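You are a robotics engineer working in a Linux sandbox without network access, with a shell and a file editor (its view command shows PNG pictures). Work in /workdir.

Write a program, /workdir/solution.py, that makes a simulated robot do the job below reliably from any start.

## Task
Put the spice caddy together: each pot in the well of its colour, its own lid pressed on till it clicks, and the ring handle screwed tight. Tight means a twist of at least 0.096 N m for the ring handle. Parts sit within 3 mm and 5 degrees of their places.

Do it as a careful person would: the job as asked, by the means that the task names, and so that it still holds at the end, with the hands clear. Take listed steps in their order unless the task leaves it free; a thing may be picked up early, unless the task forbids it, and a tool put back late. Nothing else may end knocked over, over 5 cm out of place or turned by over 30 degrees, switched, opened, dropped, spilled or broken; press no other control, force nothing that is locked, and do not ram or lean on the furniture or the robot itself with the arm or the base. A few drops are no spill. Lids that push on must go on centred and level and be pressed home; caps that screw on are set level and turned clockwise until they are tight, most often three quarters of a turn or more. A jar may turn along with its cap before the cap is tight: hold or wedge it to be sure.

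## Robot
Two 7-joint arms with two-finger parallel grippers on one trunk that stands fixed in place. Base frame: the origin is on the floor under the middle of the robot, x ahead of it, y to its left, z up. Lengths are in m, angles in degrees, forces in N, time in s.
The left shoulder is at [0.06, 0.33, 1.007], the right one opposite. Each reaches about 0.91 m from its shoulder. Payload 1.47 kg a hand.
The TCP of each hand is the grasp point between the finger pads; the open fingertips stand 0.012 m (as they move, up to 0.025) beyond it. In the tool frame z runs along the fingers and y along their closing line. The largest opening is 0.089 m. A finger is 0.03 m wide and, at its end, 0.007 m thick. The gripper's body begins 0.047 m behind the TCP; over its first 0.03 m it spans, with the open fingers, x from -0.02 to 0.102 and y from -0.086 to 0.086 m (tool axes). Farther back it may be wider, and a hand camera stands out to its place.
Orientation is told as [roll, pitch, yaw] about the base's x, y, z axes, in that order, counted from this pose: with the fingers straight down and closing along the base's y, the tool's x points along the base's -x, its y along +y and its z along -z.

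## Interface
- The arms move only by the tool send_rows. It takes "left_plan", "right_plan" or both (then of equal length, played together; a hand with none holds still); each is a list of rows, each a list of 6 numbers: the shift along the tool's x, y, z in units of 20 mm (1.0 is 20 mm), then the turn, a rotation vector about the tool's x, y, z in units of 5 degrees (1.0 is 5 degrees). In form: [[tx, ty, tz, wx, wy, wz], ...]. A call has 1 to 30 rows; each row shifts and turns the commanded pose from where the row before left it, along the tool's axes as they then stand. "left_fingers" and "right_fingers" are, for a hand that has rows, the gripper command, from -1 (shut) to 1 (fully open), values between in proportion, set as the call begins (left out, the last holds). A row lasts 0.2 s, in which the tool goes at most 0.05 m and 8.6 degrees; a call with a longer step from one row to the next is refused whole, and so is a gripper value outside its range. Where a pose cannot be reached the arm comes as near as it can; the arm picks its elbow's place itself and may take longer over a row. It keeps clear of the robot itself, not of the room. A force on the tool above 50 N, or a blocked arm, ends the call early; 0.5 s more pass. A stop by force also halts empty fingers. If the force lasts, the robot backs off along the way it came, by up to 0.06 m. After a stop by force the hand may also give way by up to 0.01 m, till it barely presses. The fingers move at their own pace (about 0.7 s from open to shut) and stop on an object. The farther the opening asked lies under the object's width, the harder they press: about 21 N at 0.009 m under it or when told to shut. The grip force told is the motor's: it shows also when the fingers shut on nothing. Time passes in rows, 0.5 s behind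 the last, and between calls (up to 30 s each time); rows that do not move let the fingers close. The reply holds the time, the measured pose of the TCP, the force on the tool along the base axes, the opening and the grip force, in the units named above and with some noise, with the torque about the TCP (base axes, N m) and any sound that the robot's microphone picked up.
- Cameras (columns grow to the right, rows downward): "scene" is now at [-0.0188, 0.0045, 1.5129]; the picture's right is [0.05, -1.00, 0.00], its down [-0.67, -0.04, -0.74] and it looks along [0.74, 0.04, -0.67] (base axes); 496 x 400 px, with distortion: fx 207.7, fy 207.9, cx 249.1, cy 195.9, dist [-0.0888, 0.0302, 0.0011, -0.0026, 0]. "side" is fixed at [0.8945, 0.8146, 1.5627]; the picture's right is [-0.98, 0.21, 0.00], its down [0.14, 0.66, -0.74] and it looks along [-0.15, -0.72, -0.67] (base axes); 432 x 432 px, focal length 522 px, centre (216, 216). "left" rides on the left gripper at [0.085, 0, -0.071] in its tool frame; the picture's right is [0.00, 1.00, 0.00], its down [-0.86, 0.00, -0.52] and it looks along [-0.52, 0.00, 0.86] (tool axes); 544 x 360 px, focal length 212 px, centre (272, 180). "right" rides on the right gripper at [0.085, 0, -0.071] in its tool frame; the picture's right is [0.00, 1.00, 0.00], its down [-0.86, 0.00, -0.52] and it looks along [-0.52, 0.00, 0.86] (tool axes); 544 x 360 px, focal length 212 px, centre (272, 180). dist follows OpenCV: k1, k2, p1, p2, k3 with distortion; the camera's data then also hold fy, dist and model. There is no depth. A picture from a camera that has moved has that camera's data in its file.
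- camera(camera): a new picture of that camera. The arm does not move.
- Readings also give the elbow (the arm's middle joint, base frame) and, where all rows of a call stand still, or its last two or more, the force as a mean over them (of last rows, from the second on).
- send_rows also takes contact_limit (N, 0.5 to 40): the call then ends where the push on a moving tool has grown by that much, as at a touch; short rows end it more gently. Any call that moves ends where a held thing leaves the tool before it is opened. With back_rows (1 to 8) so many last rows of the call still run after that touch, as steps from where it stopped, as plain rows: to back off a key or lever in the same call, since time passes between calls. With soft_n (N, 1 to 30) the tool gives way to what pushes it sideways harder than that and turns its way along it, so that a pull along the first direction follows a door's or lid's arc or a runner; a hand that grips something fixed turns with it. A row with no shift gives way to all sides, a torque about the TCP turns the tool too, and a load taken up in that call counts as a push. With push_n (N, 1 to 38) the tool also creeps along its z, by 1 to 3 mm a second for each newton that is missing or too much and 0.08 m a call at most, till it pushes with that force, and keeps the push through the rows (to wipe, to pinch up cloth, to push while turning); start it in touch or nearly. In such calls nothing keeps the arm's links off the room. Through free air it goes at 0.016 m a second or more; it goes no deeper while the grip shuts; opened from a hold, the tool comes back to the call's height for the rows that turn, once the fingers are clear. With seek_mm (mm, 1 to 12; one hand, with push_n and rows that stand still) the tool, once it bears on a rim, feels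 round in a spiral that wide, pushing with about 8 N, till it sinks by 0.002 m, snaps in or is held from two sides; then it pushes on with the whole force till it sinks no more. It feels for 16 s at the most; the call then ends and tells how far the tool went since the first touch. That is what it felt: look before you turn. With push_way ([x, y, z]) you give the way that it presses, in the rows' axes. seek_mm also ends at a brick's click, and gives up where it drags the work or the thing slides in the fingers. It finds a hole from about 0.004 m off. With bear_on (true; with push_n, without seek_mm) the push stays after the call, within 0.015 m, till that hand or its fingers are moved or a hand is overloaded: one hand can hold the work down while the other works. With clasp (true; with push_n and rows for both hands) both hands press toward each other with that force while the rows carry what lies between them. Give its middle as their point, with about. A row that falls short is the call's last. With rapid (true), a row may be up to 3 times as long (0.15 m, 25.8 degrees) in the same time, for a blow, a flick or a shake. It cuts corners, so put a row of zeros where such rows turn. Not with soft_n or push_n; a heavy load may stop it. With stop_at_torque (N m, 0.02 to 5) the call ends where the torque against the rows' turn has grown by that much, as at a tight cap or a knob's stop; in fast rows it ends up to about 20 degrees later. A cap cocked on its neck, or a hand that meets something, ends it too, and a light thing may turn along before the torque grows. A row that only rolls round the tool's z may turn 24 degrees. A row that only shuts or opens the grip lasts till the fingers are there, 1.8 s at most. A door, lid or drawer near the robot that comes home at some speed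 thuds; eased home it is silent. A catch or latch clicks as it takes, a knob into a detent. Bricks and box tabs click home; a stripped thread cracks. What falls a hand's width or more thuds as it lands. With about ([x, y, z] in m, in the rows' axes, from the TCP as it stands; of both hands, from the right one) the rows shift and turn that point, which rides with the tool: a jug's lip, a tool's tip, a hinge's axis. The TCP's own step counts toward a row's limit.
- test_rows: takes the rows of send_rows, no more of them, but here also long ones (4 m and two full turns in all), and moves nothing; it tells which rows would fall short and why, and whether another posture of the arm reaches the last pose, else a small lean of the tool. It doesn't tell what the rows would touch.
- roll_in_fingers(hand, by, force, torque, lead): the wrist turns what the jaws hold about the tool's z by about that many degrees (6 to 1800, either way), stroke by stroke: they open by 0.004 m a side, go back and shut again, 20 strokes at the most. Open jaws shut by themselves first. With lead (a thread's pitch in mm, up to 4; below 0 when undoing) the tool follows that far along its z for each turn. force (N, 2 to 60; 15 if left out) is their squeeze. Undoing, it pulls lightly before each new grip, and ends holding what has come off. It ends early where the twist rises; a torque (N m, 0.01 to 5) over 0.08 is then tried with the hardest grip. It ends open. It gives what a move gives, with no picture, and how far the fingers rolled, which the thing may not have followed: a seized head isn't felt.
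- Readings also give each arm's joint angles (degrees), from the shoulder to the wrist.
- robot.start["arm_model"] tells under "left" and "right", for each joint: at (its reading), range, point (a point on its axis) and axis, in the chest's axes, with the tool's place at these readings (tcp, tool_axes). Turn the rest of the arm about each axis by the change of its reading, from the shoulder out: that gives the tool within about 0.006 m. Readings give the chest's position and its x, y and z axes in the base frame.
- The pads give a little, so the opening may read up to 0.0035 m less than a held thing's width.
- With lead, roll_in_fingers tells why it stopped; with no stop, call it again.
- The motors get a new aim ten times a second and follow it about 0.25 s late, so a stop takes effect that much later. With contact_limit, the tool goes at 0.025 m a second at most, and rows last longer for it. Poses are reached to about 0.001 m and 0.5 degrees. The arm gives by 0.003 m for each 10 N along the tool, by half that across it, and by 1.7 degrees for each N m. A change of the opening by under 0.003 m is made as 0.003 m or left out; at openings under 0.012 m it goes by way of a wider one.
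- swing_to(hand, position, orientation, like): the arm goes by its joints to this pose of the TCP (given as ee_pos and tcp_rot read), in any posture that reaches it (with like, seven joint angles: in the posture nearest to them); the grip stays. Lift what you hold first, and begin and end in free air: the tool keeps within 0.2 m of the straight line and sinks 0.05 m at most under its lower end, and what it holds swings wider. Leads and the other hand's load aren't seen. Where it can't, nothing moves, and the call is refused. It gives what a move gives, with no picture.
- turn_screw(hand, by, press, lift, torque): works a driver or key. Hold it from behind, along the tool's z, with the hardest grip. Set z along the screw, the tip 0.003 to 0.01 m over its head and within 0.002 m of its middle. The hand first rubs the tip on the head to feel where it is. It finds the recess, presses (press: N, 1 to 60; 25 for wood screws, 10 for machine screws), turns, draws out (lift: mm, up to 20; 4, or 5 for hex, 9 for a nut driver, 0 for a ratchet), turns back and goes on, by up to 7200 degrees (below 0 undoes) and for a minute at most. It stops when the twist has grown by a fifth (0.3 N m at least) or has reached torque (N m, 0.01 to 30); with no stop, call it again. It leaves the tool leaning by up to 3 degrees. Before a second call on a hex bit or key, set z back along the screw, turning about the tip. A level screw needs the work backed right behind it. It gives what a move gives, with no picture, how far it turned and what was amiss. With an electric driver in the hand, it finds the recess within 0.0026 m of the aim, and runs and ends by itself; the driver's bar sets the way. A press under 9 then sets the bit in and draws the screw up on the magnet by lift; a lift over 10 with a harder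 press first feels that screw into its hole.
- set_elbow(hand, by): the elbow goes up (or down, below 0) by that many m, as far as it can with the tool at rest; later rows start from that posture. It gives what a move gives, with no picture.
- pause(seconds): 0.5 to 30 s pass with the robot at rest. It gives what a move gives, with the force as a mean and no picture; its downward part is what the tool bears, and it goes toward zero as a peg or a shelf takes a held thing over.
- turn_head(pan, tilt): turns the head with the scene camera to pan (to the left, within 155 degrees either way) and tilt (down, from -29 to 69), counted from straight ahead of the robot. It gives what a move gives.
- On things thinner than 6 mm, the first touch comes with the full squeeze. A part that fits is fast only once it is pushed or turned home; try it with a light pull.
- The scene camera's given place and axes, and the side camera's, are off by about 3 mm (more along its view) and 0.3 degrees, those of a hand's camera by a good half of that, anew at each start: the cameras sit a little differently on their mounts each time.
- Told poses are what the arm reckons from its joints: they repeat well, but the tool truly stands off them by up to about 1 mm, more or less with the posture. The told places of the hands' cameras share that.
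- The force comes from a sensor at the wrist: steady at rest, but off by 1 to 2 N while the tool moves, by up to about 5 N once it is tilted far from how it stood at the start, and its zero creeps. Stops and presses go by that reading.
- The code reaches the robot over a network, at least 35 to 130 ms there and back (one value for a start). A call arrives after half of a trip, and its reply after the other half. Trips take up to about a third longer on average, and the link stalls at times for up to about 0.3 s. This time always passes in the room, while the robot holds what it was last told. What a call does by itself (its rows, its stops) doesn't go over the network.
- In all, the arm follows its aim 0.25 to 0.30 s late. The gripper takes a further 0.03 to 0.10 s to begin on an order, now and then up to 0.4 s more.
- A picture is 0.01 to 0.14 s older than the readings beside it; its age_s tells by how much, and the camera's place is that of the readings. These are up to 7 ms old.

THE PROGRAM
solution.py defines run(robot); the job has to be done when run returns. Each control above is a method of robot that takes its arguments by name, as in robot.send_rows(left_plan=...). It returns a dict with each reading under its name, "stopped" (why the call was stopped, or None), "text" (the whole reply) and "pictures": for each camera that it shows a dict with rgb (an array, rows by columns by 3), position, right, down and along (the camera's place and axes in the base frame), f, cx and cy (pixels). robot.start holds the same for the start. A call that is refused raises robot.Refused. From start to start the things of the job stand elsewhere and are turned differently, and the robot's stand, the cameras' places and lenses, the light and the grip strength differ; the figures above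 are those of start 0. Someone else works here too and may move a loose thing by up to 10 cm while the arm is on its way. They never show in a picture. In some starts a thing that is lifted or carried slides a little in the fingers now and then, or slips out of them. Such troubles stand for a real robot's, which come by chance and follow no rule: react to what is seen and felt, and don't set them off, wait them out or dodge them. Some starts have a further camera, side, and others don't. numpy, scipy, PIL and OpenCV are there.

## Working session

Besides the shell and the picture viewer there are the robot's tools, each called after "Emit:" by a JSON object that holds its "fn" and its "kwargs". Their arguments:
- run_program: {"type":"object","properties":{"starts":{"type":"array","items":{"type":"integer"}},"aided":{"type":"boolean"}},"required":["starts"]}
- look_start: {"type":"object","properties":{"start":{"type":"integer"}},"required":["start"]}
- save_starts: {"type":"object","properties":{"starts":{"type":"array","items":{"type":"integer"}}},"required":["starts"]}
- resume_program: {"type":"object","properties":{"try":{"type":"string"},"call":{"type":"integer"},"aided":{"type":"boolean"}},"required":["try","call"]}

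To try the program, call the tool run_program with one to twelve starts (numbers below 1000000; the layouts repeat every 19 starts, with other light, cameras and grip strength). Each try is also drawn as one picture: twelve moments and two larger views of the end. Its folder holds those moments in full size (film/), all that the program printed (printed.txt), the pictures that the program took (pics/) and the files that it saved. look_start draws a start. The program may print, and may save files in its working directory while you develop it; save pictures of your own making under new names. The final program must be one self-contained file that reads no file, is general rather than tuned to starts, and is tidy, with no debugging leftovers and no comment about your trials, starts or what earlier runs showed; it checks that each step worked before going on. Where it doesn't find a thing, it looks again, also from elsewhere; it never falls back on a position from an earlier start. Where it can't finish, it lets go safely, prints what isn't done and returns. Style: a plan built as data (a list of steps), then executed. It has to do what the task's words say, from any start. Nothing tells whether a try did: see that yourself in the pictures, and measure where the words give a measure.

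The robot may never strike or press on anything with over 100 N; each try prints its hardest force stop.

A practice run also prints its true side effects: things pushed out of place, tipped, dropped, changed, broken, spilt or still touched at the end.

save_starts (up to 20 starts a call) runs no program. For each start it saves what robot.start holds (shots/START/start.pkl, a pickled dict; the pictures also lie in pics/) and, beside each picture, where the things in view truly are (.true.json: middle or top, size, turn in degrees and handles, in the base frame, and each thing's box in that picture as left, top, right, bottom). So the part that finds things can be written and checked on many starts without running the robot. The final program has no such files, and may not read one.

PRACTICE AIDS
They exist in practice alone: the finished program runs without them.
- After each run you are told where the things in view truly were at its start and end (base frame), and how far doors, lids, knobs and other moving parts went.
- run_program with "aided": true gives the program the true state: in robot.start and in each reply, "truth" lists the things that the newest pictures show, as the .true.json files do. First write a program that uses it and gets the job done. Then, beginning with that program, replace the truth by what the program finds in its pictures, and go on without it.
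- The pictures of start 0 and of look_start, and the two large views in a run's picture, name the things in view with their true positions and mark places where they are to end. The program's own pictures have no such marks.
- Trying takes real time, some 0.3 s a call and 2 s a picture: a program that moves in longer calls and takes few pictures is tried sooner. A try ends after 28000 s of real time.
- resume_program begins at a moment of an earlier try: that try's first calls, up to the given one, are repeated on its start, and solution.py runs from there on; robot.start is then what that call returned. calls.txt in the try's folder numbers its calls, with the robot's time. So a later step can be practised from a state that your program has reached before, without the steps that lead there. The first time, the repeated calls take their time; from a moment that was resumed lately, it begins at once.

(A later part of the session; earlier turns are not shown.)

```bash
cd /workdir && cat src/d_job.py
```

```text
# ---------------------------------------------------------------- grips

HOVER = 0.055
FEEL_FROM = 0.03                                # a load may have slid in the fingers, so it comes down by feel
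STROKE = 90
RING_WIDTHS = (0.007, 0.039)                    # between its faces and across its rim
OPENINGS = {"pot": 0.061, "lid": 0.04, "handle": 0.058}    # for letting go
RING_TILTS = (20, 26, 32, 38)
TIGHT = 0.15                                    # N m: the least twist that passes, with a margin
YAWS = range(0, 360, 15)
LEANS = {"pot": (0, -17, 17), "lid": (0, -17, 17, -34, 34), "handle": (0,)}    # from which a part comes to stand

# Where a fallen part can be pinched: height on its axis, depth between the pads, width, headings, greatest tilt.
PINCHES = {"pot": [(0.027, 0.010, 0.05, YAWS, 170)],
           "lid": [(0.031, 0.005, 0.016, YAWS, 34), (0.0065, 0.008, 0.052, YAWS, 170)],
           "handle": [(RING_MIDDLE, 0.009, RING_WIDTHS[0], (0, 180), 119),
                      (RING_MIDDLE, 0.002, RING_WIDTHS[0], (0, 180), 119),
                      (RING_MIDDLE, 0.006, RING_WIDTHS[1], (90, 270), 119)]}


class Grip(NamedTuple):
    pose: Pose                                  # of the tool, in the thing's frame
    width: float                                # what the fingers close on
    opening: float                              # on the way in and out
    cost: float
    spin: float = 0.0                           # how far the closing fingers roll the thing about its axis

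    def on(self, thing):
        return thing.spun(self.spin).pose @ self.pose


def corner_grip(corner, R, width):
    """The tool pose that puts the pads' low corner at a point."""
    return Pose(corner - R @ [-0.015, 0, fingertip(width)], R)


def pinch(height, depth, width, heading, tilt):
    """The tool pose whose pads reach so deep past a point of a thing's axis."""
    R = tool_axes(heading, tilt)
    return Pose(UP * height - R[:, 2] * (fingertip(width) - depth), R)


def ring_grip(heading, tilt, width):
    return pinch(RING_MIDDLE, 0.009, width, heading, tilt)


def shaft_grip(handle, height, heading, tilt, roll):
    """Grips a lying handle at a height of its shaft, the fingertips just clear of the table."""
    width, point = 2 * np.interp(height, *OUTLINE["handle"].T[::-1]), handle.pose.place(UP * height)
    R = turn(handle.pose.R[:, 2], roll) @ tool_axes(heading, tilt)
    slope = np.tan(np.radians(max(tilt, 1)))
    behind = (min(0.007 / slope, 0.03 * np.cos(np.radians(tilt))) - 0.007 * slope) / 2
    pose = corner_grip(point - way(heading) * behind, R, width)
    tips = pose.place([(x, y, fingertip(width)) for x in (-0.015, 0.015) for y in (-0.024, 0.024)])
    across = np.cross(R[:, 1], way(heading))
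    pose = pose.shifted(across / across[2] * (point[2] - 0.007 - tips[:, 2].min()))
    return Grip(handle.pose.inverse() @ pose, width, width + 0.018, abs(roll) / 3 + abs(tilt - 25) / 30)


def standing_grips(kind):
    """The grips for a part that stands on the table."""
    if kind == "handle":
        return [Grip(ring_grip(heading, tilt, RING_WIDTHS[0]), RING_WIDTHS[0], 0.036, (tilt - 20) / 6)
                for heading, tilt in product((0, 180), RING_TILTS)]
    width, opening, behind, height = {"pot": (0.05, 0.064, 0.003, 0.015), "lid": (0.016, 0.04, 0.007, 0.0195)}[kind]
    return [Grip(corner_grip(UP * height - way(heading) * behind, tool_axes(heading, tilt), width), width, opening,
                 (tilt - 31) / 6) for heading, tilt in product(YAWS, (31, 38, 45))]


def grips_for(thing):
    if thing.stands and thing.rests:
        return standing_grips(thing.kind)
    grips = []
    for height, depth, width, headings, most in PINCHES[thing.kind]:
        spins = (0, -20, 20, -40, 40) if width == RING_WIDTHS[0] else (0,)
        for heading, tilt, spin in product(headings, range(-most, most + 1, 17), spins):
            pose = pinch(height, depth, width, heading, tilt)
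            _, rise, down = thing.spun(spin).pose.R[2] @ pose.R
            if abs(rise) < 0.6 and down < -0.5:
                cost = 4 * abs(rise) + 2 * (1 + down) + abs(spin) / 15
                grips.append(Grip(pose, width, width + 0.016 + abs(spin) / 2000, cost, spin))
    if thing.kind == "handle":
        holds = [(0.032, tilt) for tilt in (0, 12, 25, 35, 45, 56)] + ([] if thing.rests else [(0.05, 0), (0.05, 20)])
        shaft = [shaft_grip(thing, height, bearing(thing.pose.R[:, 2]) + end, tilt, roll)
                 for (height, tilt), end, roll in product(holds, (0, 180), range(-15, 16, 5))]
        grips = [grip for grip in shaft if abs(grip.pose.R[2, 2]) < 0.8] + ([] if thing.rests else grips)
    return grips


def releases(thing, grip, leans):
    """The poses, with their leans, in which this grip can put a thing on the table over the origin.

    The thing leans about the fingers' closing line, toward +x.
    """
    tilt = np.degrees(np.arctan2(grip.pose.R[2, 0], -grip.pose.R[2, 2]))
    turns = [(turn(grip.pose.R[:, 1], lean), lean) for lean in leans if -40 < wrap(tilt + lean) < 58]
    return [(thing.around(UP, turn(UP, -bearing(R[:, 2])) @ R).grounded().pose, lean) for R, lean in turns]


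class Move(NamedTuple):
    cost: float
    arm: Arm
    grip: Grip
    goal: Pose                                  # of the thing


# ---------------------------------------------------------------- the job

VIEWPOINTS = [(0.61, 0.12), (0.61, 0.32), (0.72, 0.2)]      # for the left camera; the right one's lie opposite
SEARCH_PLACES = np.array([(0.7, 0.0, TABLE), (0.7, 0.3, TABLE), (0.7, -0.3, TABLE)])
SEARCH_SIDES = [(-0.12, 0.0), (-0.02, 0.13), (-0.02, -0.13)]


class Job:
    def __init__(self, robot):
        readings = dict(robot.start)
        self.arms = [Arm(robot, side, readings) for side in ("left", "right")]
        self.things = {}                        # the plate, the handle and the loose parts by name, as last seen
        self.mounted = set()
        self.tried = []                         # where the part in work was reached for: its middle and the tool's pose
        self.room = Room()

    # ---- finding things

    def look_from(self, arm, x, y, height):
        """A picture from above a point of the table, or from as near to that as the arm reaches."""
        R = tool_axes(0, 28)
        pose = Pose([x, y, TABLE + height] - R @ CAMERA, R)
        while arm.slack(pose) < 0.01:
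            pose = pose.shifted(-0.01 * way(arm.radial(pose.p)))
        self.travel(arm, pose, WIDE)
        return arm.look()

    def survey(self, arm, x, y):
        """Looks down on the table from high above and notes what is there."""
        view = self.look_from(arm, x, y * arm.sign, 0.40)
        seen = find_things(view, self.things, self.mounted)
        for thing in seen.values():
            self.note(thing)
        self.room.note(view, self.present())
        return seen

    def note(self, thing):
        """Remembers a thing. A handle on the stud goes along with the plate."""
        if thing.kind == "plate" and "handle" in self.mounted:
            handle = self.things["handle"]
            self.note(handle.at(thing.pose @ self.things["plate"].pose.inverse() @ handle.pose))
        self.things[thing.name] = thing

    def find(self, name):
        """Looks for a thing from high above, first near where it was; then closely, unless it is plain to see."""
        last = self.things[name].middle if name in self.things else [0.61, 0.0]
        viewpoints = [(arm, x, y) for arm in self.arms for x, y in VIEWPOINTS]
        for arm, x, y in sorted(viewpoints, key=lambda v: abs(apart(last[:2], [v[1], v[2] * v[0].sign]) - 0.14) + v[1]):
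            thing = self.survey(arm, x, y).get(name)
            if thing:
                if name == "plate" or self.lies_free(thing) and self.tries_at(thing) != 2:
                    return thing
                break
        if name == "plate" or "plate" not in self.things:
            raise Setback("the plate is nowhere to be seen")
        return self.search_for(name)

    def search_for(self, name):
        """Looks closely for a part that lies in an odd way, from three sides, at one place after another."""
        colour, _, kind = name.rpartition(" ")
        finds = []
        for place in [self.things.get(name, self.things["plate"]).middle, *SEARCH_PLACES]:
            arm, (x, y) = self.arms[int(place[1] < 0)], np.clip(place[:2], (0.6, -0.24), (0.76, 0.24))
            views = [self.look_from(arm, x + dx, y + dy, 0.26) for dx, dy in SEARCH_SIDES]
            for thing, match in search(views, Thing(kind, colour, None), self.present(but=name), place):
                if match > LEAST_MATCH or apart(thing.middle, self.things["plate"].middle) < 0.13:
                    finds.append((thing, match - 0.04 * self.tries_at(thing)))
            if any(match > 0.28 for _, match in finds):
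                break
        if not finds:
            raise Setback(f"the {name} is nowhere to be seen")
        thing = best_first(finds)[0][0]
        self.note(thing.settled() if thing.rests_within(0.005, 12) and self.lies_free(thing) else thing)
        return self.things[name]

    def tries_at(self, thing):
        return sum(apart(middle, thing.middle) < 0.012 for middle, _ in self.tried)

    def lies_free(self, thing):
        return clearance(thing.surface(), self.bulks(but=thing.name)) > 0.003

    def sight_plate(self, view, held=()):
        others = [thing for thing in self.things.values() if thing.kind != "plate"]
        plate = refit_plate(view, self.things["plate"], self.mounted, [*others, *held])
        self.note(plate or find_plate(view, self.mounted) or self.things["plate"])
        if not plate:
            raise Setback("the plate is not where it was")
        return plate

    def sits(self, view, plate, name):
        """Whether the picture shows a pot or lid in its place on the plate."""
        part = assembly(plate, [name])[1]
        seen = refine(view, part, self.present(), 0.006)
        return bool(seen) and apart(seen.middle, part.middle) < 0.003

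    def present(self, but=""):
        """Everything that is known to be on the table."""
        parts = assembly(self.things["plate"], self.mounted)[1:] if "plate" in self.things else []
        return [thing for thing in [*self.things.values(), *parts] if thing.name != but]

    def bulks(self, but=""):
        return np.vstack([np.zeros((0, 4))] + [thing.bulk() for thing in self.present(but)])

    # ---- choosing how to move a thing

    @staticmethod
    def effort(arm, pose, opening, bulks):
        """How awkward a tool pose is: infinite where it is out of reach or in something's way."""
        slack = min(arm.slack(pose), arm.slack(pose.raised(HOVER)))
        if slack < 0.006:
            return np.inf
        hand, twist = hand_points(opening), abs(arm.lean_and_heading(pose)[2] - arm.radial(pose.p))
        points, lowest = pose.place(hand), TABLE + np.where(hand[:, 2] > -0.04, 0.001, 0.009)
        clear = clearance(points, bulks)
        if twist > 140 or clear < -0.002 or np.any(points[:, 2] < lowest):
            return np.inf
        return twist / 60 + max(0.0, 0.025 - slack) / 0.008 + max(0.0, 0.01 - clear) / 0.002

    def approaches(self, thing, grips, bulks):
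        """The ways to take hold of a thing, easiest first, as (cost, arm, grip). What has been tried comes later."""
        ways = []
        for arm, grip in product(self.arms, grips):
            pose = grip.on(thing)
            again = sum(apart(pose.p, tried.p) < 0.02 and np.trace(pose.R.T @ tried.R) > 2.8 for _, tried in self.tried)
            ways.append((grip.cost + again + self.effort(arm, pose, grip.opening, bulks), arm, grip))
        return sorted(ways, key=lambda entry: entry[0])

    def choose(self, thing, goals):
        """The easiest way to take a thing to one of the goals; goals(arm, grip) gives (pose, cost) pairs."""
        bulks, best = self.bulks(but=thing.name), None
        for cost, arm, grip in self.approaches(thing, grips_for(thing), bulks):
            if cost >= (best.cost - 0.5 if best else np.inf):
                break
            for goal, extra in goals(arm, grip):
                if cost + extra < (best.cost if best else np.inf):
                    total = cost + extra + self.effort(arm, goal @ grip.pose, grip.opening, bulks)
                    if total < (best.cost if best else np.inf):
                        best = Move(total, arm, grip, goal)
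        return best

    def move_to_seat(self, thing):
        seat = seat_of(self.things["plate"], thing.kind, thing.colour)

        def goals(arm, grip):
            if thing.kind != "handle":
                return [(upright(seat, yaw), 0.0) for yaw in YAWS]
            first = upright(seat, arm.radial(seat) + STROKE / 2 - bearing(grip.pose.R[:, 0]))
            last = first.turned(turn(UP, -STROKE), seat)
            return [(first, self.effort(arm, last @ grip.pose, grip.opening, []))]

        return self.choose(thing, goals) if thing.stands and thing.rests else None

    def move_to_spot(self, thing, spots, leans, onward):
        """The easiest move to one of the spots, counting onward(x, y, yaw), the cost of going on from there."""
        costs = [(x, y, yaw, cost + onward(x, y, yaw)) for ((x, y, _), cost), yaw in product(spots, YAWS)]
        places = [(upright([x, y, 0], yaw), cost) for x, y, yaw, cost in costs if cost < np.inf]

        def goals(_, grip):
            return [(place @ pose, cost + abs(lean) / 17)
                    for (pose, lean), (place, cost) in product(releases(thing, grip, leans), places)]

        return self.choose(thing, goals)

    def move_to_stopover(self, thing):
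        """A move that stands a thing on a bare spot or, where that is hard, lays it so that it can be stood up next."""
        bulks = self.bulks(but=thing.name)
        spots, slope = self.room.spots(bulks, thing.middle), ON_ITS_SIDE[thing.kind][1]
        laid = thing.around(UP, lying(UP, 0, slope).R).grounded()
        leans = LEANS[thing.kind]
        righting = [grip for grip in grips_for(laid.settled()) if grip.cost < 2 and releases(thing, grip, leans)]

        @cache
        def from_standing(x, y, yaw):
            if yaw and thing.kind != "handle":
                return from_standing(x, y, 0)
            move = self.move_to_seat(thing.at(upright([x, y, TABLE], yaw)))
            return move.cost if move else np.inf

        def from_lying(x, y, yaw):
            there = thing.at(upright([x, y, 0], yaw) @ laid.pose)
            return 1 + self.approaches(there, righting, bulks)[0][0] if self.lies_free(there) else np.inf

        moves = [self.move_to_spot(thing, spots, leans, from_standing)]
        if not moves[0] or moves[0].cost > 11 and not thing.stands:
            moves.append(self.move_to_spot(thing, spots, (90 + slope, -90 - slope), from_lying))
        return min(filter(None, moves), key=lambda move: move.cost, default=None)

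    # ---- moving things

    def travel(self, arm, goal, opening=None):
< truncated lines 297-327 >
...ch)
        if not seen or thing.colour and colour_of(view, seen, others) not in ("", thing.colour):
            raise Setback(f"the {thing.name} is not where it was")
        self.note(seen)
        return seen

    def pick(self, thing, move):
        arm, grip = move.arm, move.grip
        pose = grip.on(thing)
        out = UP - pose.R[2, 1] * pose.R[:, 1]
        self.tried.append((thing.middle, pose))
        self.travel(arm, pose.shifted(out * HOVER), WIDE)
        thing = self.sight(arm, thing, 0.01)
        pose = grip.on(thing)
        arm.glide([pose.shifted(out * (HOVER - 0.01))], opening=grip.opening)
        if not arm.lower(pose, 8, still=1):
            raise Setback(f"the fingers met something on the way to the {thing.name}")
        thing = self.sight(arm, thing, 0.003).spun(grip.spin)
        arm.fingers(0)
        if abs(arm.opening - grip.width) > 0.004:
            raise Setback(f"the fingers did not get the {thing.name}")
        held = arm.pose.inverse() @ thing.pose
        arm.load, arm.load_width = thing.at(held.shifted([0, -held.place(grip.pose.p)[1], 0])), arm.opening
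        arm.taken_from = thing
        del self.things[thing.name]
        arm.glide([pose.raised(0.03)], step=0.015)

    def let_go(self, arm):
        """Opens the fingers and draws them up, clear of the thing."""
        thing, arm.load = arm.held, None
        self.note(thing)
        arm.fingers(max(OPENINGS[thing.kind], arm.opening + 0.012))
        arm.rise(0.1 if thing.kind == "handle" else 0.07)

    def set_down(self, arm, goal):
        """Puts the held thing on the table in about the given pose."""
        pose = goal @ arm.load.pose.inverse()
        self.travel(arm, pose.raised(FEEL_FROM))
        arm.lower(pose.raised(-0.0015), 6, step=0.003)
        self.let_go(arm)

    def sight_seat(self, move):
        """Sights the seat and the held thing in one picture. Returns the seat."""
        arm, kind, colour = move.arm, move.arm.load.kind, move.arm.load.colour
        pose = move.goal @ arm.load.pose.inverse()
        lift, back = {"pot": (0.051, 0.05), "lid": (0.025, 0.05), "handle": (0.075, 0.095)}[kind]
        self.travel(arm, pose.shifted(UP * lift - way(bearing(pose.R[:, 0])) * back))
        view = arm.look()
        if not arm.holds:
            raise Setback(f"the {arm.load.name} has slipped out")
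        arm.load = in_hand(view, arm.load)
        plate = self.sight_plate(view, [arm.held])
        if kind != "lid":
            return seat_of(plate, kind, colour)
        pot = refine(view, Thing("pot", colour, upright(well_of(plate, colour))), [*self.present(), arm.held], 0.003)
        if not pot:
            self.mounted.remove(f"{colour} pot")
            raise Setback(f"the {colour} pot is not in its well")
        return pot.pose.place(UP * LID_SEAT)

    def insert(self, move):
        """Lowers the held thing into its seat, and feels for the seat if it comes to rest on the edge.

        Returns the tool's push while the thing still hung free.
        """
        arm, seat = move.arm, self.sight_seat(move)
        pose = Pose(seat, move.goal.R) @ arm.load.pose.inverse()
        self.travel(arm, pose.raised(FEEL_FROM))
        arm.rest()
        free = arm.push

        def height():
            return arm.held.pose.p[2] - seat[2]

        arm.lower(pose.raised(-0.002), 8, step=0.003, still=3)
        if not arm.bear(free + 3.5) or height() < -0.003:
            raise Setback(f"the {arm.load.name} found no seat")
        if height() > 0.0026 and arm.load.kind != "handle":
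            arm.load = in_hand(arm.look(), arm.load)
        if height() > 0.009:
            raise Setback(f"the {arm.load.name} has slid in the fingers, or something is in its way")
        if height() > 0.0026:
            arm.send([STILL] * 5, push_n=8, seek_mm=4, push_way=(-arm.aim.R[2]).tolist())
            arm.aim = arm.pose
            arm.bear(free + 3.5)
        if height() > 0.004:
            raise Setback(f"the {arm.load.name} did not go in")
        return free

    def rake_out(self, thing):
        """Drags a part that no grip can get at away from the plate, with the shut fingertips on top of it."""
        out, points = way(bearing(thing.middle - self.things["plate"].middle)), thing.surface()
        top = thing.pose.inverse().place(points[np.argmax(points @ (UP + out / 2))])
        attitudes = [thing.pose.R.T @ tool_axes(heading, tilt) for heading, tilt in product(YAWS, (0, 15, 30))]
        touches = [Grip(Pose(top - R[:, 2] * fingertip(0), R), 0.0, 0.0, 0.0) for R in attitudes]
        cost, arm, touch = self.approaches(thing, touches, self.bulks(but=thing.name))[0]
        if cost == np.inf:
            raise Setback(f"there is no way to get at the {thing.name}")
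        pose = touch.on(thing)
        self.tried.append((thing.middle, pose))
        self.travel(arm, pose.raised(0.02), 0.0)
        arm.lower(pose.raised(-0.004), 3, step=0.003)
        arm.move([arm.aim.shifted(out * 0.05)], step=0.005, push_n=3, push_way=(-arm.aim.R[2]).tolist())
        arm.aim = arm.pose
        arm.rise(0.08)

    def take(self, name):
        """Picks a part up so that it can go to its seat, by way of stopovers if need be. Returns the move."""
        if "plate" not in self.things:
            self.find("plate")
        thing = self.find(name)
        for _ in range(5):
            move = self.move_to_seat(thing)
            if move:
                self.pick(thing, move)
                return move
            move = self.move_to_stopover(thing)
            if move:
                self.pick(thing, move)
                self.set_down(move.arm, move.goal)
            else:
                self.rake_out(thing)
            at_rest = move and thing.at(move.goal).rests_within(0.002, 3)
            thing = self.things[name].settled() if at_rest else self.find(name)
        raise Setback(f"there is no way to take the {name} to its place")

    def mount(self, name):
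        self.mounted.add(name)
        self.tried.clear()
        if name != "handle":
            del self.things[name]

    # ---- the steps of the plan; each raises a Setback unless it finds its work done

    def get_ready(self):
        for arm in self.arms:
            arm.unfold()
        for arm in reversed(self.arms):
            self.survey(arm, *VIEWPOINTS[0])

    def seat_pot(self, name):
        move = self.take(name)
        self.insert(move)
        self.let_go(move.arm)
        move.arm.fingers(WIDE)
        view = move.arm.look()
        if not self.sits(view, self.sight_plate(view), name):
            raise Setback(f"the {name} does not sit in its well")
        self.mount(name)

    def close_lid(self, name):
        move = self.take(name)
        arm = move.arm
        arm.sounds = ""
        self.insert(move)
        for force in (18, 24, 30):
            if "snap" not in arm.sounds:
                arm.lower(arm.aim.raised(-0.035), force, step=0.002)
        if "snap" not in arm.sounds:
            raise Setback(f"the {name} did not click")
        self.let_go(arm)
        self.mount(name)

    def start_handle(self, name):
        move = self.take(name)
        arm = move.arm
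        free = self.insert(move)
        seat, axis = seat_of(self.things["plate"], "handle", ""), arm.held.pose.p
        arm.move([arm.aim.turned(turn(UP, -angle), axis) for angle in range(5, STROKE + 1, 5)], still=3)
        if not arm.bear(free - 2.8):
            raise Setback("the thread has not taken")
        arm.bear(free + 1)
        self.let_go(arm)
        self.note(self.things[name].at(upright(seat, bearing(self.things[name].pose.R[:, 0]))))
        self.mount(name)

    def screw_handle(self):
        """Turns the ring down in quarter turns, held by its faces and across its rim by turns, then tightens it."""
        axis = self.find("plate").pose.p

        def effort(arm, tilt, headings):
            poses = [upright(axis) @ ring_grip(heading, tilt, RING_WIDTHS[0]) for heading in headings]
            return tilt / 6 + sum(self.effort(arm, pose, OPENINGS["handle"], []) for pose in poses)

        arm, tilt = min(product(self.arms, RING_TILTS),
                        key=lambda pair: effort(*pair, pair[0].radial(axis) + np.r_[-50, 55]))
        radial, snug = arm.radial(axis), False
        for stroke in range(26):
            ring = bearing(self.things["handle"].pose.R[:, 0])
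            quarters, by_faces = int((radial + 60 - ring) // 90), 2 * round((radial + 10 - ring) / 180)
            if snug and effort(arm, tilt, ring + 90 * by_faces - np.r_[0, 15]) < np.inf:
                quarters = by_faces
            width = RING_WIDTHS[quarters % 2]
            grip = ring_grip(90 * quarters, tilt, width)
            if stroke:
                arm.glide([self.things["handle"].pose @ grip])
            else:
                self.reach_for_ring(arm, grip)
            arm.rest()
            idle = arm.twist(self.things["handle"].pose.p)
            arm.fingers(0)
            if abs(arm.opening - width) > 0.004:
                raise Setback("the fingers did not get the ring")
            twist = self.tighten(arm, idle) if snug else 0.0
            snug = not snug and not self.turn_ring(arm, ring + 90 * quarters - radial + STROKE / 2, stop_at_torque=0.1)
            arm.fingers(OPENINGS["handle"])
            if twist > TIGHT:
                return
        raise Setback("the handle does not get tight")

    def reach_for_ring(self, arm, grip):
        self.travel(arm, (self.things["handle"].pose @ grip).raised(HOVER), WIDE)
        self.sight_plate(arm.look())
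        pose = self.things["handle"].pose @ grip
        arm.glide([pose.raised(HOVER - 0.01)], opening=OPENINGS["handle"])
        if not arm.lower(pose, 8):
            raise Setback("the fingers met something on the way to the ring")

    def turn_ring(self, arm, angle, **options):
        """Turns the held ring clockwise. Returns False where a limit given in the options ended the turn."""
        def screwed(pose, by):
            return pose.turned(turn(UP, -by), handle.pose.p).raised(-PITCH * by / 360)

        handle, heading = self.things["handle"], bearing(arm.pose.R[:, 0])
        shares = np.linspace(0, 1, int(angle / 5) + 2)[1:]
        whole = arm.move([screwed(arm.aim, angle * share) for share in shares], **options)
        self.note(handle.at(screwed(handle.pose, wrap(heading - bearing(arm.pose.R[:, 0])))))
        return whole

    def tighten(self, arm, idle):
        """Edges the held ring on against the growing twist. Returns the highest twist that it bore."""
        twists = [0.0]
        while len(twists) < 14 and twists[-1] < 1.7 * TIGHT:
            self.turn_ring(arm, 1.2, still=3)
            twists.append(arm.twist(self.things["handle"].pose.p) - idle)
        return max(twists)

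    def inspect(self):
        """Checks that every lid is still in its place, from further sides if need be."""
        (x, y, _), unseen = self.things["plate"].middle, [f"{colour} lid" for colour in COLOURS]
        for dx, dy in SEARCH_SIDES:
            view = self.look_from(self.arms[int(y < 0)], x + dx, y + dy, 0.3)
            plate = self.sight_plate(view)
            unseen = [name for name in unseen if not self.sits(view, plate, name)]
            if not unseen:
                return
        raise Setback(f"not seen in its place: {', '.join(unseen)}")

    def stand_clear(self):
        if not self.recover():
            raise Setback("a hand cannot let go")
        for arm in self.arms:
            self.park(arm)

    # ---- after a setback

    def put_back(self, arm, attempt):
        """Puts the load where it came from or, at later attempts, on another bare spot."""
        with suppress(OutOfReach):
            arm.lower(arm.aim.raised(0.02), 8)
        thing, bulks = arm.taken_from.grounded(), self.bulks()
        goals = [thing.pose] + [thing.pose.shifted(at_height(spot - thing.middle, 0))
                                for spot, _ in self.room.spots(bulks, thing.middle)]
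        goals = [goal for goal in goals if self.lies_free(thing.at(goal))
                 and self.effort(arm, goal @ arm.load.pose.inverse(), OPENINGS[thing.kind], bulks) < np.inf]
        self.set_down(arm, goals[attempt % len(goals)] if goals else arm.taken_from.pose)

    def free_hand(self, arm, attempt):
        if arm.load:
            arm.rest()
        if arm.holds and attempt < 4:
            self.put_back(arm, attempt)
        elif arm.holds:
            with suppress(OutOfReach):
                arm.lower(arm.held.grounded().pose @ arm.load.pose.inverse(), 6)
            self.let_go(arm)
        elif arm.load:
            self.note(arm.held.settled())
            arm.load = None
        elif arm.reading("finger_force") > 2 and arm.opening > 0.002:
            arm.fingers(arm.opening + 0.012)
        arm.rise(min(0.08, TABLE + 0.22 - arm.aim.p[2]))

    def recover(self):
        """Puts down what a hand still holds and draws the hands up. Returns whether both are free."""
        for arm in self.arms:
            for attempt in range(7):
                try:
                    self.free_hand(arm, attempt)
                    break
                except Setback as setback:
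                    print(f"freeing the {arm.side} hand: {setback}")
        return not any(arm.load for arm in self.arms)


# ---------------------------------------------------------------- the plan

ATTEMPTS = 7


class Step(NamedTuple):
    what: str
    action: object
    parts: tuple = ()                           # what the step mounts


PLAN = [
    Step("get ready and look over the table", Job.get_ready),
    *(Step(f"put the {colour} pot in its well", Job.seat_pot, (f"{colour} pot",)) for colour in COLOURS),
    *(Step(f"press the {colour} lid on", Job.close_lid, (f"{colour} lid",)) for colour in COLOURS),
    Step("set the ring handle on the stud", Job.start_handle, ("handle",)),
    Step("screw the ring handle tight", Job.screw_handle),
    Step("see that everything still holds", Job.inspect),
    Step("draw the hands back", Job.stand_clear),
]


def carry_out(job, steps):
    """Does the steps in their order, going back to any whose part has come off again. Returns those left undone."""
    left, setbacks = list(steps), Counter()
    while left and setbacks[left[0]] < ATTEMPTS:
        step = left[0]
        try:
            step.action(job, *step.parts)
            left.remove(step)
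        except Setback as setback:
            print(f"{step.what}: {setback}")
            setbacks[step] += 1
            if not job.recover():
                break
            left = [each for each in steps if each in left or not job.mounted.issuperset(each.parts)]
    return left


def run(robot):
    job = Job(robot)
    left = carry_out(job, PLAN[:-1]) + carry_out(job, PLAN[-1:])
    print("Not done: " + "; ".join(step.what for step in left) if left else "The spice caddy is together.")
```

```bash
cd /workdir && sh dev/mk logwrap && cat dev/logwrap.py dev/sum
```

```text
# ------------- development logging
import pickle as _pk, sys as _sys, time as _time, traceback as _tb, builtins as _bi
_log = open('log.txt', 'w')
def LOG(*a): _log.write(' '.join(map(str, a)) + '\n'); _log.flush()
def print(*a): _bi.print(*a); LOG('PRINT', *a)
np.set_printoptions(suppress=True, linewidth=200, precision=4)
def _who():
    f = _sys._getframe(2); out = []
    while f:
        if f.f_code.co_name not in ('call', 'send', 'move', 'run', '_run', 'carry_out', '<module>', 'look', 'pass_over', 'bring', '_dropping_move', '_logged_pick', '_logged_search') and f.f_globals is globals(): out.append(f.f_code.co_name)
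        f = f.f_back
    return '<'.join(out[:3])
class _Spy:
    def __init__(s, r): s.r = r; s.start = r.start; s.Refused = r.Refused; s.n = 0; s.job = None; s.t0 = _time.time(); s.t = _time.process_time()
    def __getattr__(s, name):
        def f(**kw):
            cpu = _time.process_time() - s.t
            rep = getattr(s.r, name)(**kw); s.n += 1; who = _who()
            if name == 'camera':
                p = rep['pictures'][kw['camera']]; p['truth'] = _S['truth'] = rep.get('truth') or []
                arm = [a for a in s.job.arms if a.side == kw['camera']][0]
                d = {k: v for k, v in p.items() if k != 'rgb'}; d['png'] = cv2.imencode('.png', np.asarray(p['rgb']))[1]
                T = lambda t: t and (t.kind, t.colour, t.pose.p, t.pose.R)
                d.update(who=who, cam=kw['camera'], opening=arm.opening, tool=tuple(arm.pose), load=T(arm.load), things=[T(t) for t in s.job.things.values()], mounted=set(s.job.mounted), shift=arm.camera_shift)
                _pk.dump(d, open(f'v{s.n:03d}.pkl', 'wb')); LOG(s.n, 'camera', kw['camera'], who, f'cpu={cpu:.1f}' if cpu > .5 else '')
            else:
                h = kw.get('hand') or ('left' if 'left_plan' in kw else 'right')
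                extra = [l[:170] for l in rep['text'].split('\n') if not l.startswith(('left_', 'right_', 'chest', 'head', 'clock')) and 'joints allow' not in l]
                opt = {k.replace(h + '_', ''): round(v, 2) for k, v in kw.items() if isinstance(v, (int, float))}
                LOG(s.n, who, h[0], f"t={rep['clock']}", (np.array(rep[h + '_ee_pos']) * 1e3).round(1).tolist(), rep[h + '_tcp_rot'], 'F', rep[h + '_wrist_force'], 'Mz', rep[h + '_moment'][2], 'o', rep[h + '_opening'], 'J', np.round(rep[h + '_joint angles']).astype(int).tolist(), opt or '', extra or '', f'cpu={cpu:.1f}' if cpu > .5 else '')
            s.t = _time.process_time()
            if _time.time() - s.t0 > 2400: raise RuntimeError('dev time cap')
            return rep
        return f
_Job_init = Job.__init__
def _init(self, robot): _Job_init(self, robot); robot.job = self
Job.__init__ = _init
def _announced(step):
    def action(*a): LOG('=====', step.what); return step.action(*a)
    return step._replace(action=action)
PLAN = [_announced(step) for step in PLAN]
_run = run
def run(robot):
    try: _run(_Spy(robot))
    except Exception: LOG(_tb.format_exc()); raise
def _from_truth(t):
    n = t['name']; c = np.array(t['centre'], float); w = n.split()
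    if n == 'caddy plate': return Thing('plate', '', upright(at_height(c, TABLE), t['yaw'] + 45))
    if n == 'ring handle':
        if t['tilt'] < 20: return Thing('handle', '', upright(c - UP * .052, t['yaw']))
        P = lying(c, t['yaw'] - 90, t['tilt'] - 90); return Thing('handle', '', P.shifted(-P.R[:, 2] * .052))
    if n.endswith('spice pot'): return Thing('pot', w[0], upright(c - UP * .02))
    if n.endswith('pot lid'): return Thing('lid', w[0], upright(c - UP * .019))
_S = {'score': 0, 'truth': []}
_fit = fit
def fit(*a, **k):
    r = _fit(*a, **k); _S['score'] = r[1]; return r
def _err(t):
    if t is None: return 'NONE'
    for x in _S['truth']:
        T = _from_truth(x)
        if T and T.name == t.name:
            a = wrap(2 * (bearing(t.pose.R[:, 0]) - bearing(T.pose.R[:, 0]))) / 2
            return f"err {((t.middle - T.middle) * 1e3).round(1).tolist()}" + (f' yaw {a:.1f}' if t.kind in ('plate', 'handle') else '') + f" tilt {x.get('tilt')}"
    return f"at {(t.middle * 1e3).round(1).tolist()}"
def _spy(name, arg, post=lambda a, r: r):
    g = globals()[name]
    def f(*a, **k):
        r = g(*a, **k)
        if 'find_' not in _sys._getframe(1).f_code.co_name: LOG('   V', name, a[arg].name, 'stands' if a[arg].stands else '', f"m={_S['score']:.2f}", _err(post(a, r)))
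        return r
    globals()[name] = f
_spy('refine', 1); _spy('refit_plate', 1); _spy('in_hand', 1, lambda a, r: r.at(a[0].tool @ r.pose))
_find_things = find_things
def find_things(*a):
    r = _find_things(*a); LOG('   V found', {n: (t.middle[:2] * 1e3).round().astype(int).tolist() for n, t in r.items()}); return r
_search_for = Job.search_for
def _logged_search(self, name):
    t = _search_for(self, name); w = name.split()
    T = [x for x in _S['truth'] if w[0] in x['name'] and w[-1] in x['name'] and ('lid' in x['name']) == (w[-1] == 'lid')]
    LOG('   V SEARCH', name, f'tilt {np.degrees(np.arccos(t.pose.R[2,2].clip(-1,1))):.0f}', (t.middle * 1e3).round(), 'rests' if t.rests else '', [(x['tilt'], ((t.middle - x['centre']) * 1e3).round(1).tolist()) for x in T]); return t
Job.search_for = _logged_search
_search = search
def search(*a):
    r = _search(*a); LOG('   V finds', [(round(float(m), 2), (t.middle * 1e3).round().astype(int).tolist()) for t, m in best_first(r)[:2]]); return r
_pick = Job.pick
def _att(P): return f"tilt {np.degrees(np.arctan2(P.R[2,0],-P.R[2,2])):.0f} roll {np.degrees(np.arcsin(P.R[2,1])):.0f} head {bearing(P.R[:,0]):.0f}"
def _logged_pick(self, t, m):
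    LOG('   PICK', t.name, m.arm.side, f'cost {m.cost:.1f} w={m.grip.width} spin {m.grip.spin}', _att(m.grip.on(t)), '->', _att(m.goal @ m.grip.pose), f'lean {np.degrees(np.arccos(m.goal.R[2,2].clip(-1,1))):.0f} at', m.goal.p.round(3)); return _pick(self, t, m)
Job.pick = _logged_pick
_rake = Job.rake_out
def _logged_rake(self, t): LOG('   PICK RAKE lean', t.name); return _rake(self, t)
Job.rake_out = _logged_rake
for r in "$@"; do echo "## $r"; grep -n 'PICK.*lean\|PRINT\|DROP\|SEARCH\|finds\|Traceback\|Error' runs/$r/log.txt | grep -v 'tilt 31 roll -\?0 head -\?[0-9]* -> tilt 31 roll -\?0 .* lean 0 at .* 0.7[58][48]' | grep -v 'PICK handle.*spin 0.0\|is together' | cut -c1-170; done
```

Emit:
{"fn": "run_program", "kwargs": {"starts": [3,5,7,12], "aided": true}}

```text
start 3: the program ran to its end; ended at 704 s after 361 calls; force stops 0; side effects: none; picture: runs/029_start3/film.png
truly, at the start (base frame, m): caddy plate middle [0.707, 0.072, 0.758], turned -90.0 degrees; red spice pot middle [0.56, 0.287, 0.77], turned -76.0 degrees; green spice pot middle [0.783, 0.273, 0.77], turned -71.0 degrees; blue spice pot middle [0.566, 0.089, 0.77], turned -60.0 degrees; white spice pot middle [0.678, 0.206, 0.77], turned -108.0 degrees; ring handle middle [0.769, -0.13, 0.757], turned -167.0 degrees; red pot lid middle [0.661, -0.113, 0.769], turned 138.0 degrees; green pot lid middle [0.57, -0.134, 0.769], turned -67.0 degrees; blue pot lid middle [0.759, -0.241, 0.769], turned 111.0 degrees; white pot lid middle [0.623, -0.247, 0.769], turned 152.0 degrees
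truly, at the end (base frame, m): caddy plate middle [0.707, 0.072, 0.758], turned -91.0 degrees; red spice pot middle [0.672, 0.108, 0.774], turned -92.0 degrees; green spice pot middle [0.671, 0.037, 0.774], turned -58.0 degrees; blue spice pot middle [0.743, 0.037, 0.774], turned -62.0 degrees; white spice pot middle [0.743, 0.107, 0.774], turned -167.0 degrees; ring handle middle [0.707, 0.072, 0.811], turned -158.0 degrees; red pot lid middle [0.672, 0.108, 0.807], turned 153.0 degrees; green pot lid middle [0.671, 0.037, 0.807], turned -53.0 degrees; blue pot lid middle [0.743, 0.037, 0.807], turned 140.0 degrees; white pot lid middle [0.743, 0.107, 0.807], turned -179.0 degrees; water jug middle [0.65, 0.7, 0.855], turned -160.0 degrees; plain brass plate middle [0.75, -0.41, 0.76], turned 0.0 degrees
set the ring handle on the stud: the fingers did not get the handle
freeing the right hand: the right arm stopped: stopped in row 3 (right hand): the held thing left the tool; the commanded pose is now the measured one
set the ring handle on the stud: the fingers did not get the handle
freeing the left hand: the left arm stopped: stopped in row 2 (right hand): the held thing left the tool; the commanded pose is now the measured one
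freeing the right hand: the right arm stopped: stopped in row 2 (right hand): the held thing left the tool; the commanded pose is now the measured one
set the ring handle on the stud: the fingers did not get the handle
freeing the right hand: the right arm stopped: stopped in row 3 (right hand): the held thing left the tool; the commanded pose is now the measured one
The spice caddy is together.

start 5: the program ran to its end; ended at 582 s after 309 calls; force stops 0; side effects: none; picture: runs/029_start5/film.png
truly, at the start (base frame, m): caddy plate middle [0.715, 0.031, 0.758], turned -100.0 degrees; red spice pot middle [0.611, 0.296, 0.77], turned -84.0 degrees; green spice pot middle [0.738, 0.308, 0.77], turned -105.0 degrees; blue spice pot middle [0.561, 0.181, 0.77], turned -87.0 degrees; white spice pot middle [0.671, 0.211, 0.77], turned -62.0 degrees; ring handle middle [0.533, -0.255, 0.757], turned -180.0 degrees; red pot lid middle [0.736, -0.156, 0.769], turned -95.0 degrees; green pot lid middle [0.661, -0.107, 0.769], turned 1.0 degrees; blue pot lid middle [0.745, -0.236, 0.769], turned -24.0 degrees; white pot lid middle [0.642, -0.253, 0.769], turned 72.0 degrees
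truly, at the end (base frame, m): caddy plate middle [0.715, 0.031, 0.758], turned -100.0 degrees; red spice pot middle [0.687, 0.073, 0.774], turned -100.0 degrees; green spice pot middle [0.675, 0.003, 0.774], turned -106.0 degrees; blue spice pot middle [0.745, -0.01, 0.774], turned -103.0 degrees; white spice pot middle [0.757, 0.06, 0.774], turned -62.0 degrees; ring handle middle [0.715, 0.031, 0.811], turned 19.0 degrees; red pot lid middle [0.687, 0.073, 0.807], turned -80.0 degrees; green pot lid middle [0.675, 0.003, 0.807], turned 15.0 degrees; blue pot lid middle [0.745, -0.01, 0.807], turned -10.0 degrees; white pot lid middle [0.757, 0.06, 0.807], turned 101.0 degrees; water jug middle [0.65, 0.7, 0.855], turned -160.0 degrees; plain brass plate middle [0.75, -0.41, 0.76], turned 0.0 degrees
The spice caddy is together.

start 7: the program ran to its end; ended at 587 s after 303 calls; force stops 0; side effects: none; picture: runs/029_start7/film.png
truly, at the start (base frame, m): caddy plate middle [0.668, 0.045, 0.758], turned -102.0 degrees; red spice pot middle [0.631, 0.299, 0.77], turned -91.0 degrees; green spice pot middle [0.765, 0.298, 0.77], turned -78.0 degrees; blue spice pot middle [0.61, 0.208, 0.77], turned -60.0 degrees; white spice pot middle [0.755, 0.212, 0.77], turned -89.0 degrees; ring handle middle [0.773, -0.126, 0.757], turned -111.0 degrees; red pot lid middle [0.66, -0.11, 0.769], turned 177.0 degrees; green pot lid middle [0.569, -0.125, 0.769], turned -99.0 degrees; blue pot lid middle [0.787, -0.256, 0.769], turned -114.0 degrees; white pot lid middle [0.652, -0.235, 0.769], turned 174.0 degrees
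truly, at the end (base frame, m): caddy plate middle [0.667, 0.044, 0.758], turned -102.0 degrees; red spice pot middle [0.639, 0.086, 0.774], turned -122.0 degrees; green spice pot middle [0.625, 0.017, 0.774], turned -78.0 degrees; blue spice pot middle [0.695, 0.003, 0.774], turned -75.0 degrees; white spice pot middle [0.709, 0.071, 0.774], turned -29.0 degrees; ring handle middle [0.667, 0.044, 0.811], turned -105.0 degrees; red pot lid middle [0.639, 0.086, 0.807], turned -167.0 degrees; green pot lid middle [0.625, 0.017, 0.807], turned -85.0 degrees; blue pot lid middle [0.695, 0.003, 0.807], turned -85.0 degrees; white pot lid middle [0.709, 0.071, 0.807], turned -156.0 degrees; water jug middle [0.65, 0.7, 0.855], turned -160.0 degrees; plain brass plate middle [0.75, -0.41, 0.76], turned 0.0 degrees
The spice caddy is together.

start 12: the program ran to its end; ended at 621 s after 320 calls; force stops 0; side effects: none; picture: runs/029_start12/film.png
truly, at the start (base frame, m): caddy plate middle [0.683, -0.072, 0.758], turned -65.0 degrees; red spice pot middle [0.6, 0.225, 0.77], turned -88.0 degrees; green spice pot middle [0.715, 0.216, 0.77], turned -89.0 degrees; blue spice pot middle [0.583, 0.148, 0.77], turned -88.0 degrees; white spice pot middle [0.703, 0.131, 0.77], turned -115.0 degrees; ring handle middle [0.656, -0.194, 0.762], turned 154.0 degrees; red pot lid middle [0.779, -0.25, 0.769], turned 103.0 degrees; green pot lid middle [0.63, -0.332, 0.769], turned 57.0 degrees; blue pot lid middle [0.746, -0.336, 0.769], turned -97.0 degrees; white pot lid middle [0.545, -0.355, 0.769], turned -174.0 degrees; water jug middle [0.65, 0.6, 0.855], turned -160.0 degrees
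truly, at the end (base frame, m): caddy plate middle [0.681, -0.072, 0.758], turned -65.0 degrees; red spice pot middle [0.635, -0.055, 0.774], turned -103.0 degrees; green spice pot middle [0.664, -0.119, 0.774], turned -89.0 degrees; blue spice pot middle [0.728, -0.089, 0.774], turned -117.0 degrees; white spice pot middle [0.699, -0.024, 0.774], turned -145.0 degrees; ring handle middle [0.681, -0.072, 0.811], turned -114.0 degrees; red pot lid middle [0.635, -0.055, 0.807], turned 133.0 degrees; green pot lid middle [0.664, -0.119, 0.807], turned 72.0 degrees; blue pot lid middle [0.728, -0.089, 0.807], turned -81.0 degrees; white pot lid middle [0.699, -0.024, 0.807], turned -145.0 degrees; water jug middle [0.65, 0.6, 0.855], turned -160.0 degrees; plain brass plate middle [0.75, -0.51, 0.76], turned 0.0 degrees
The spice caddy is together.
```

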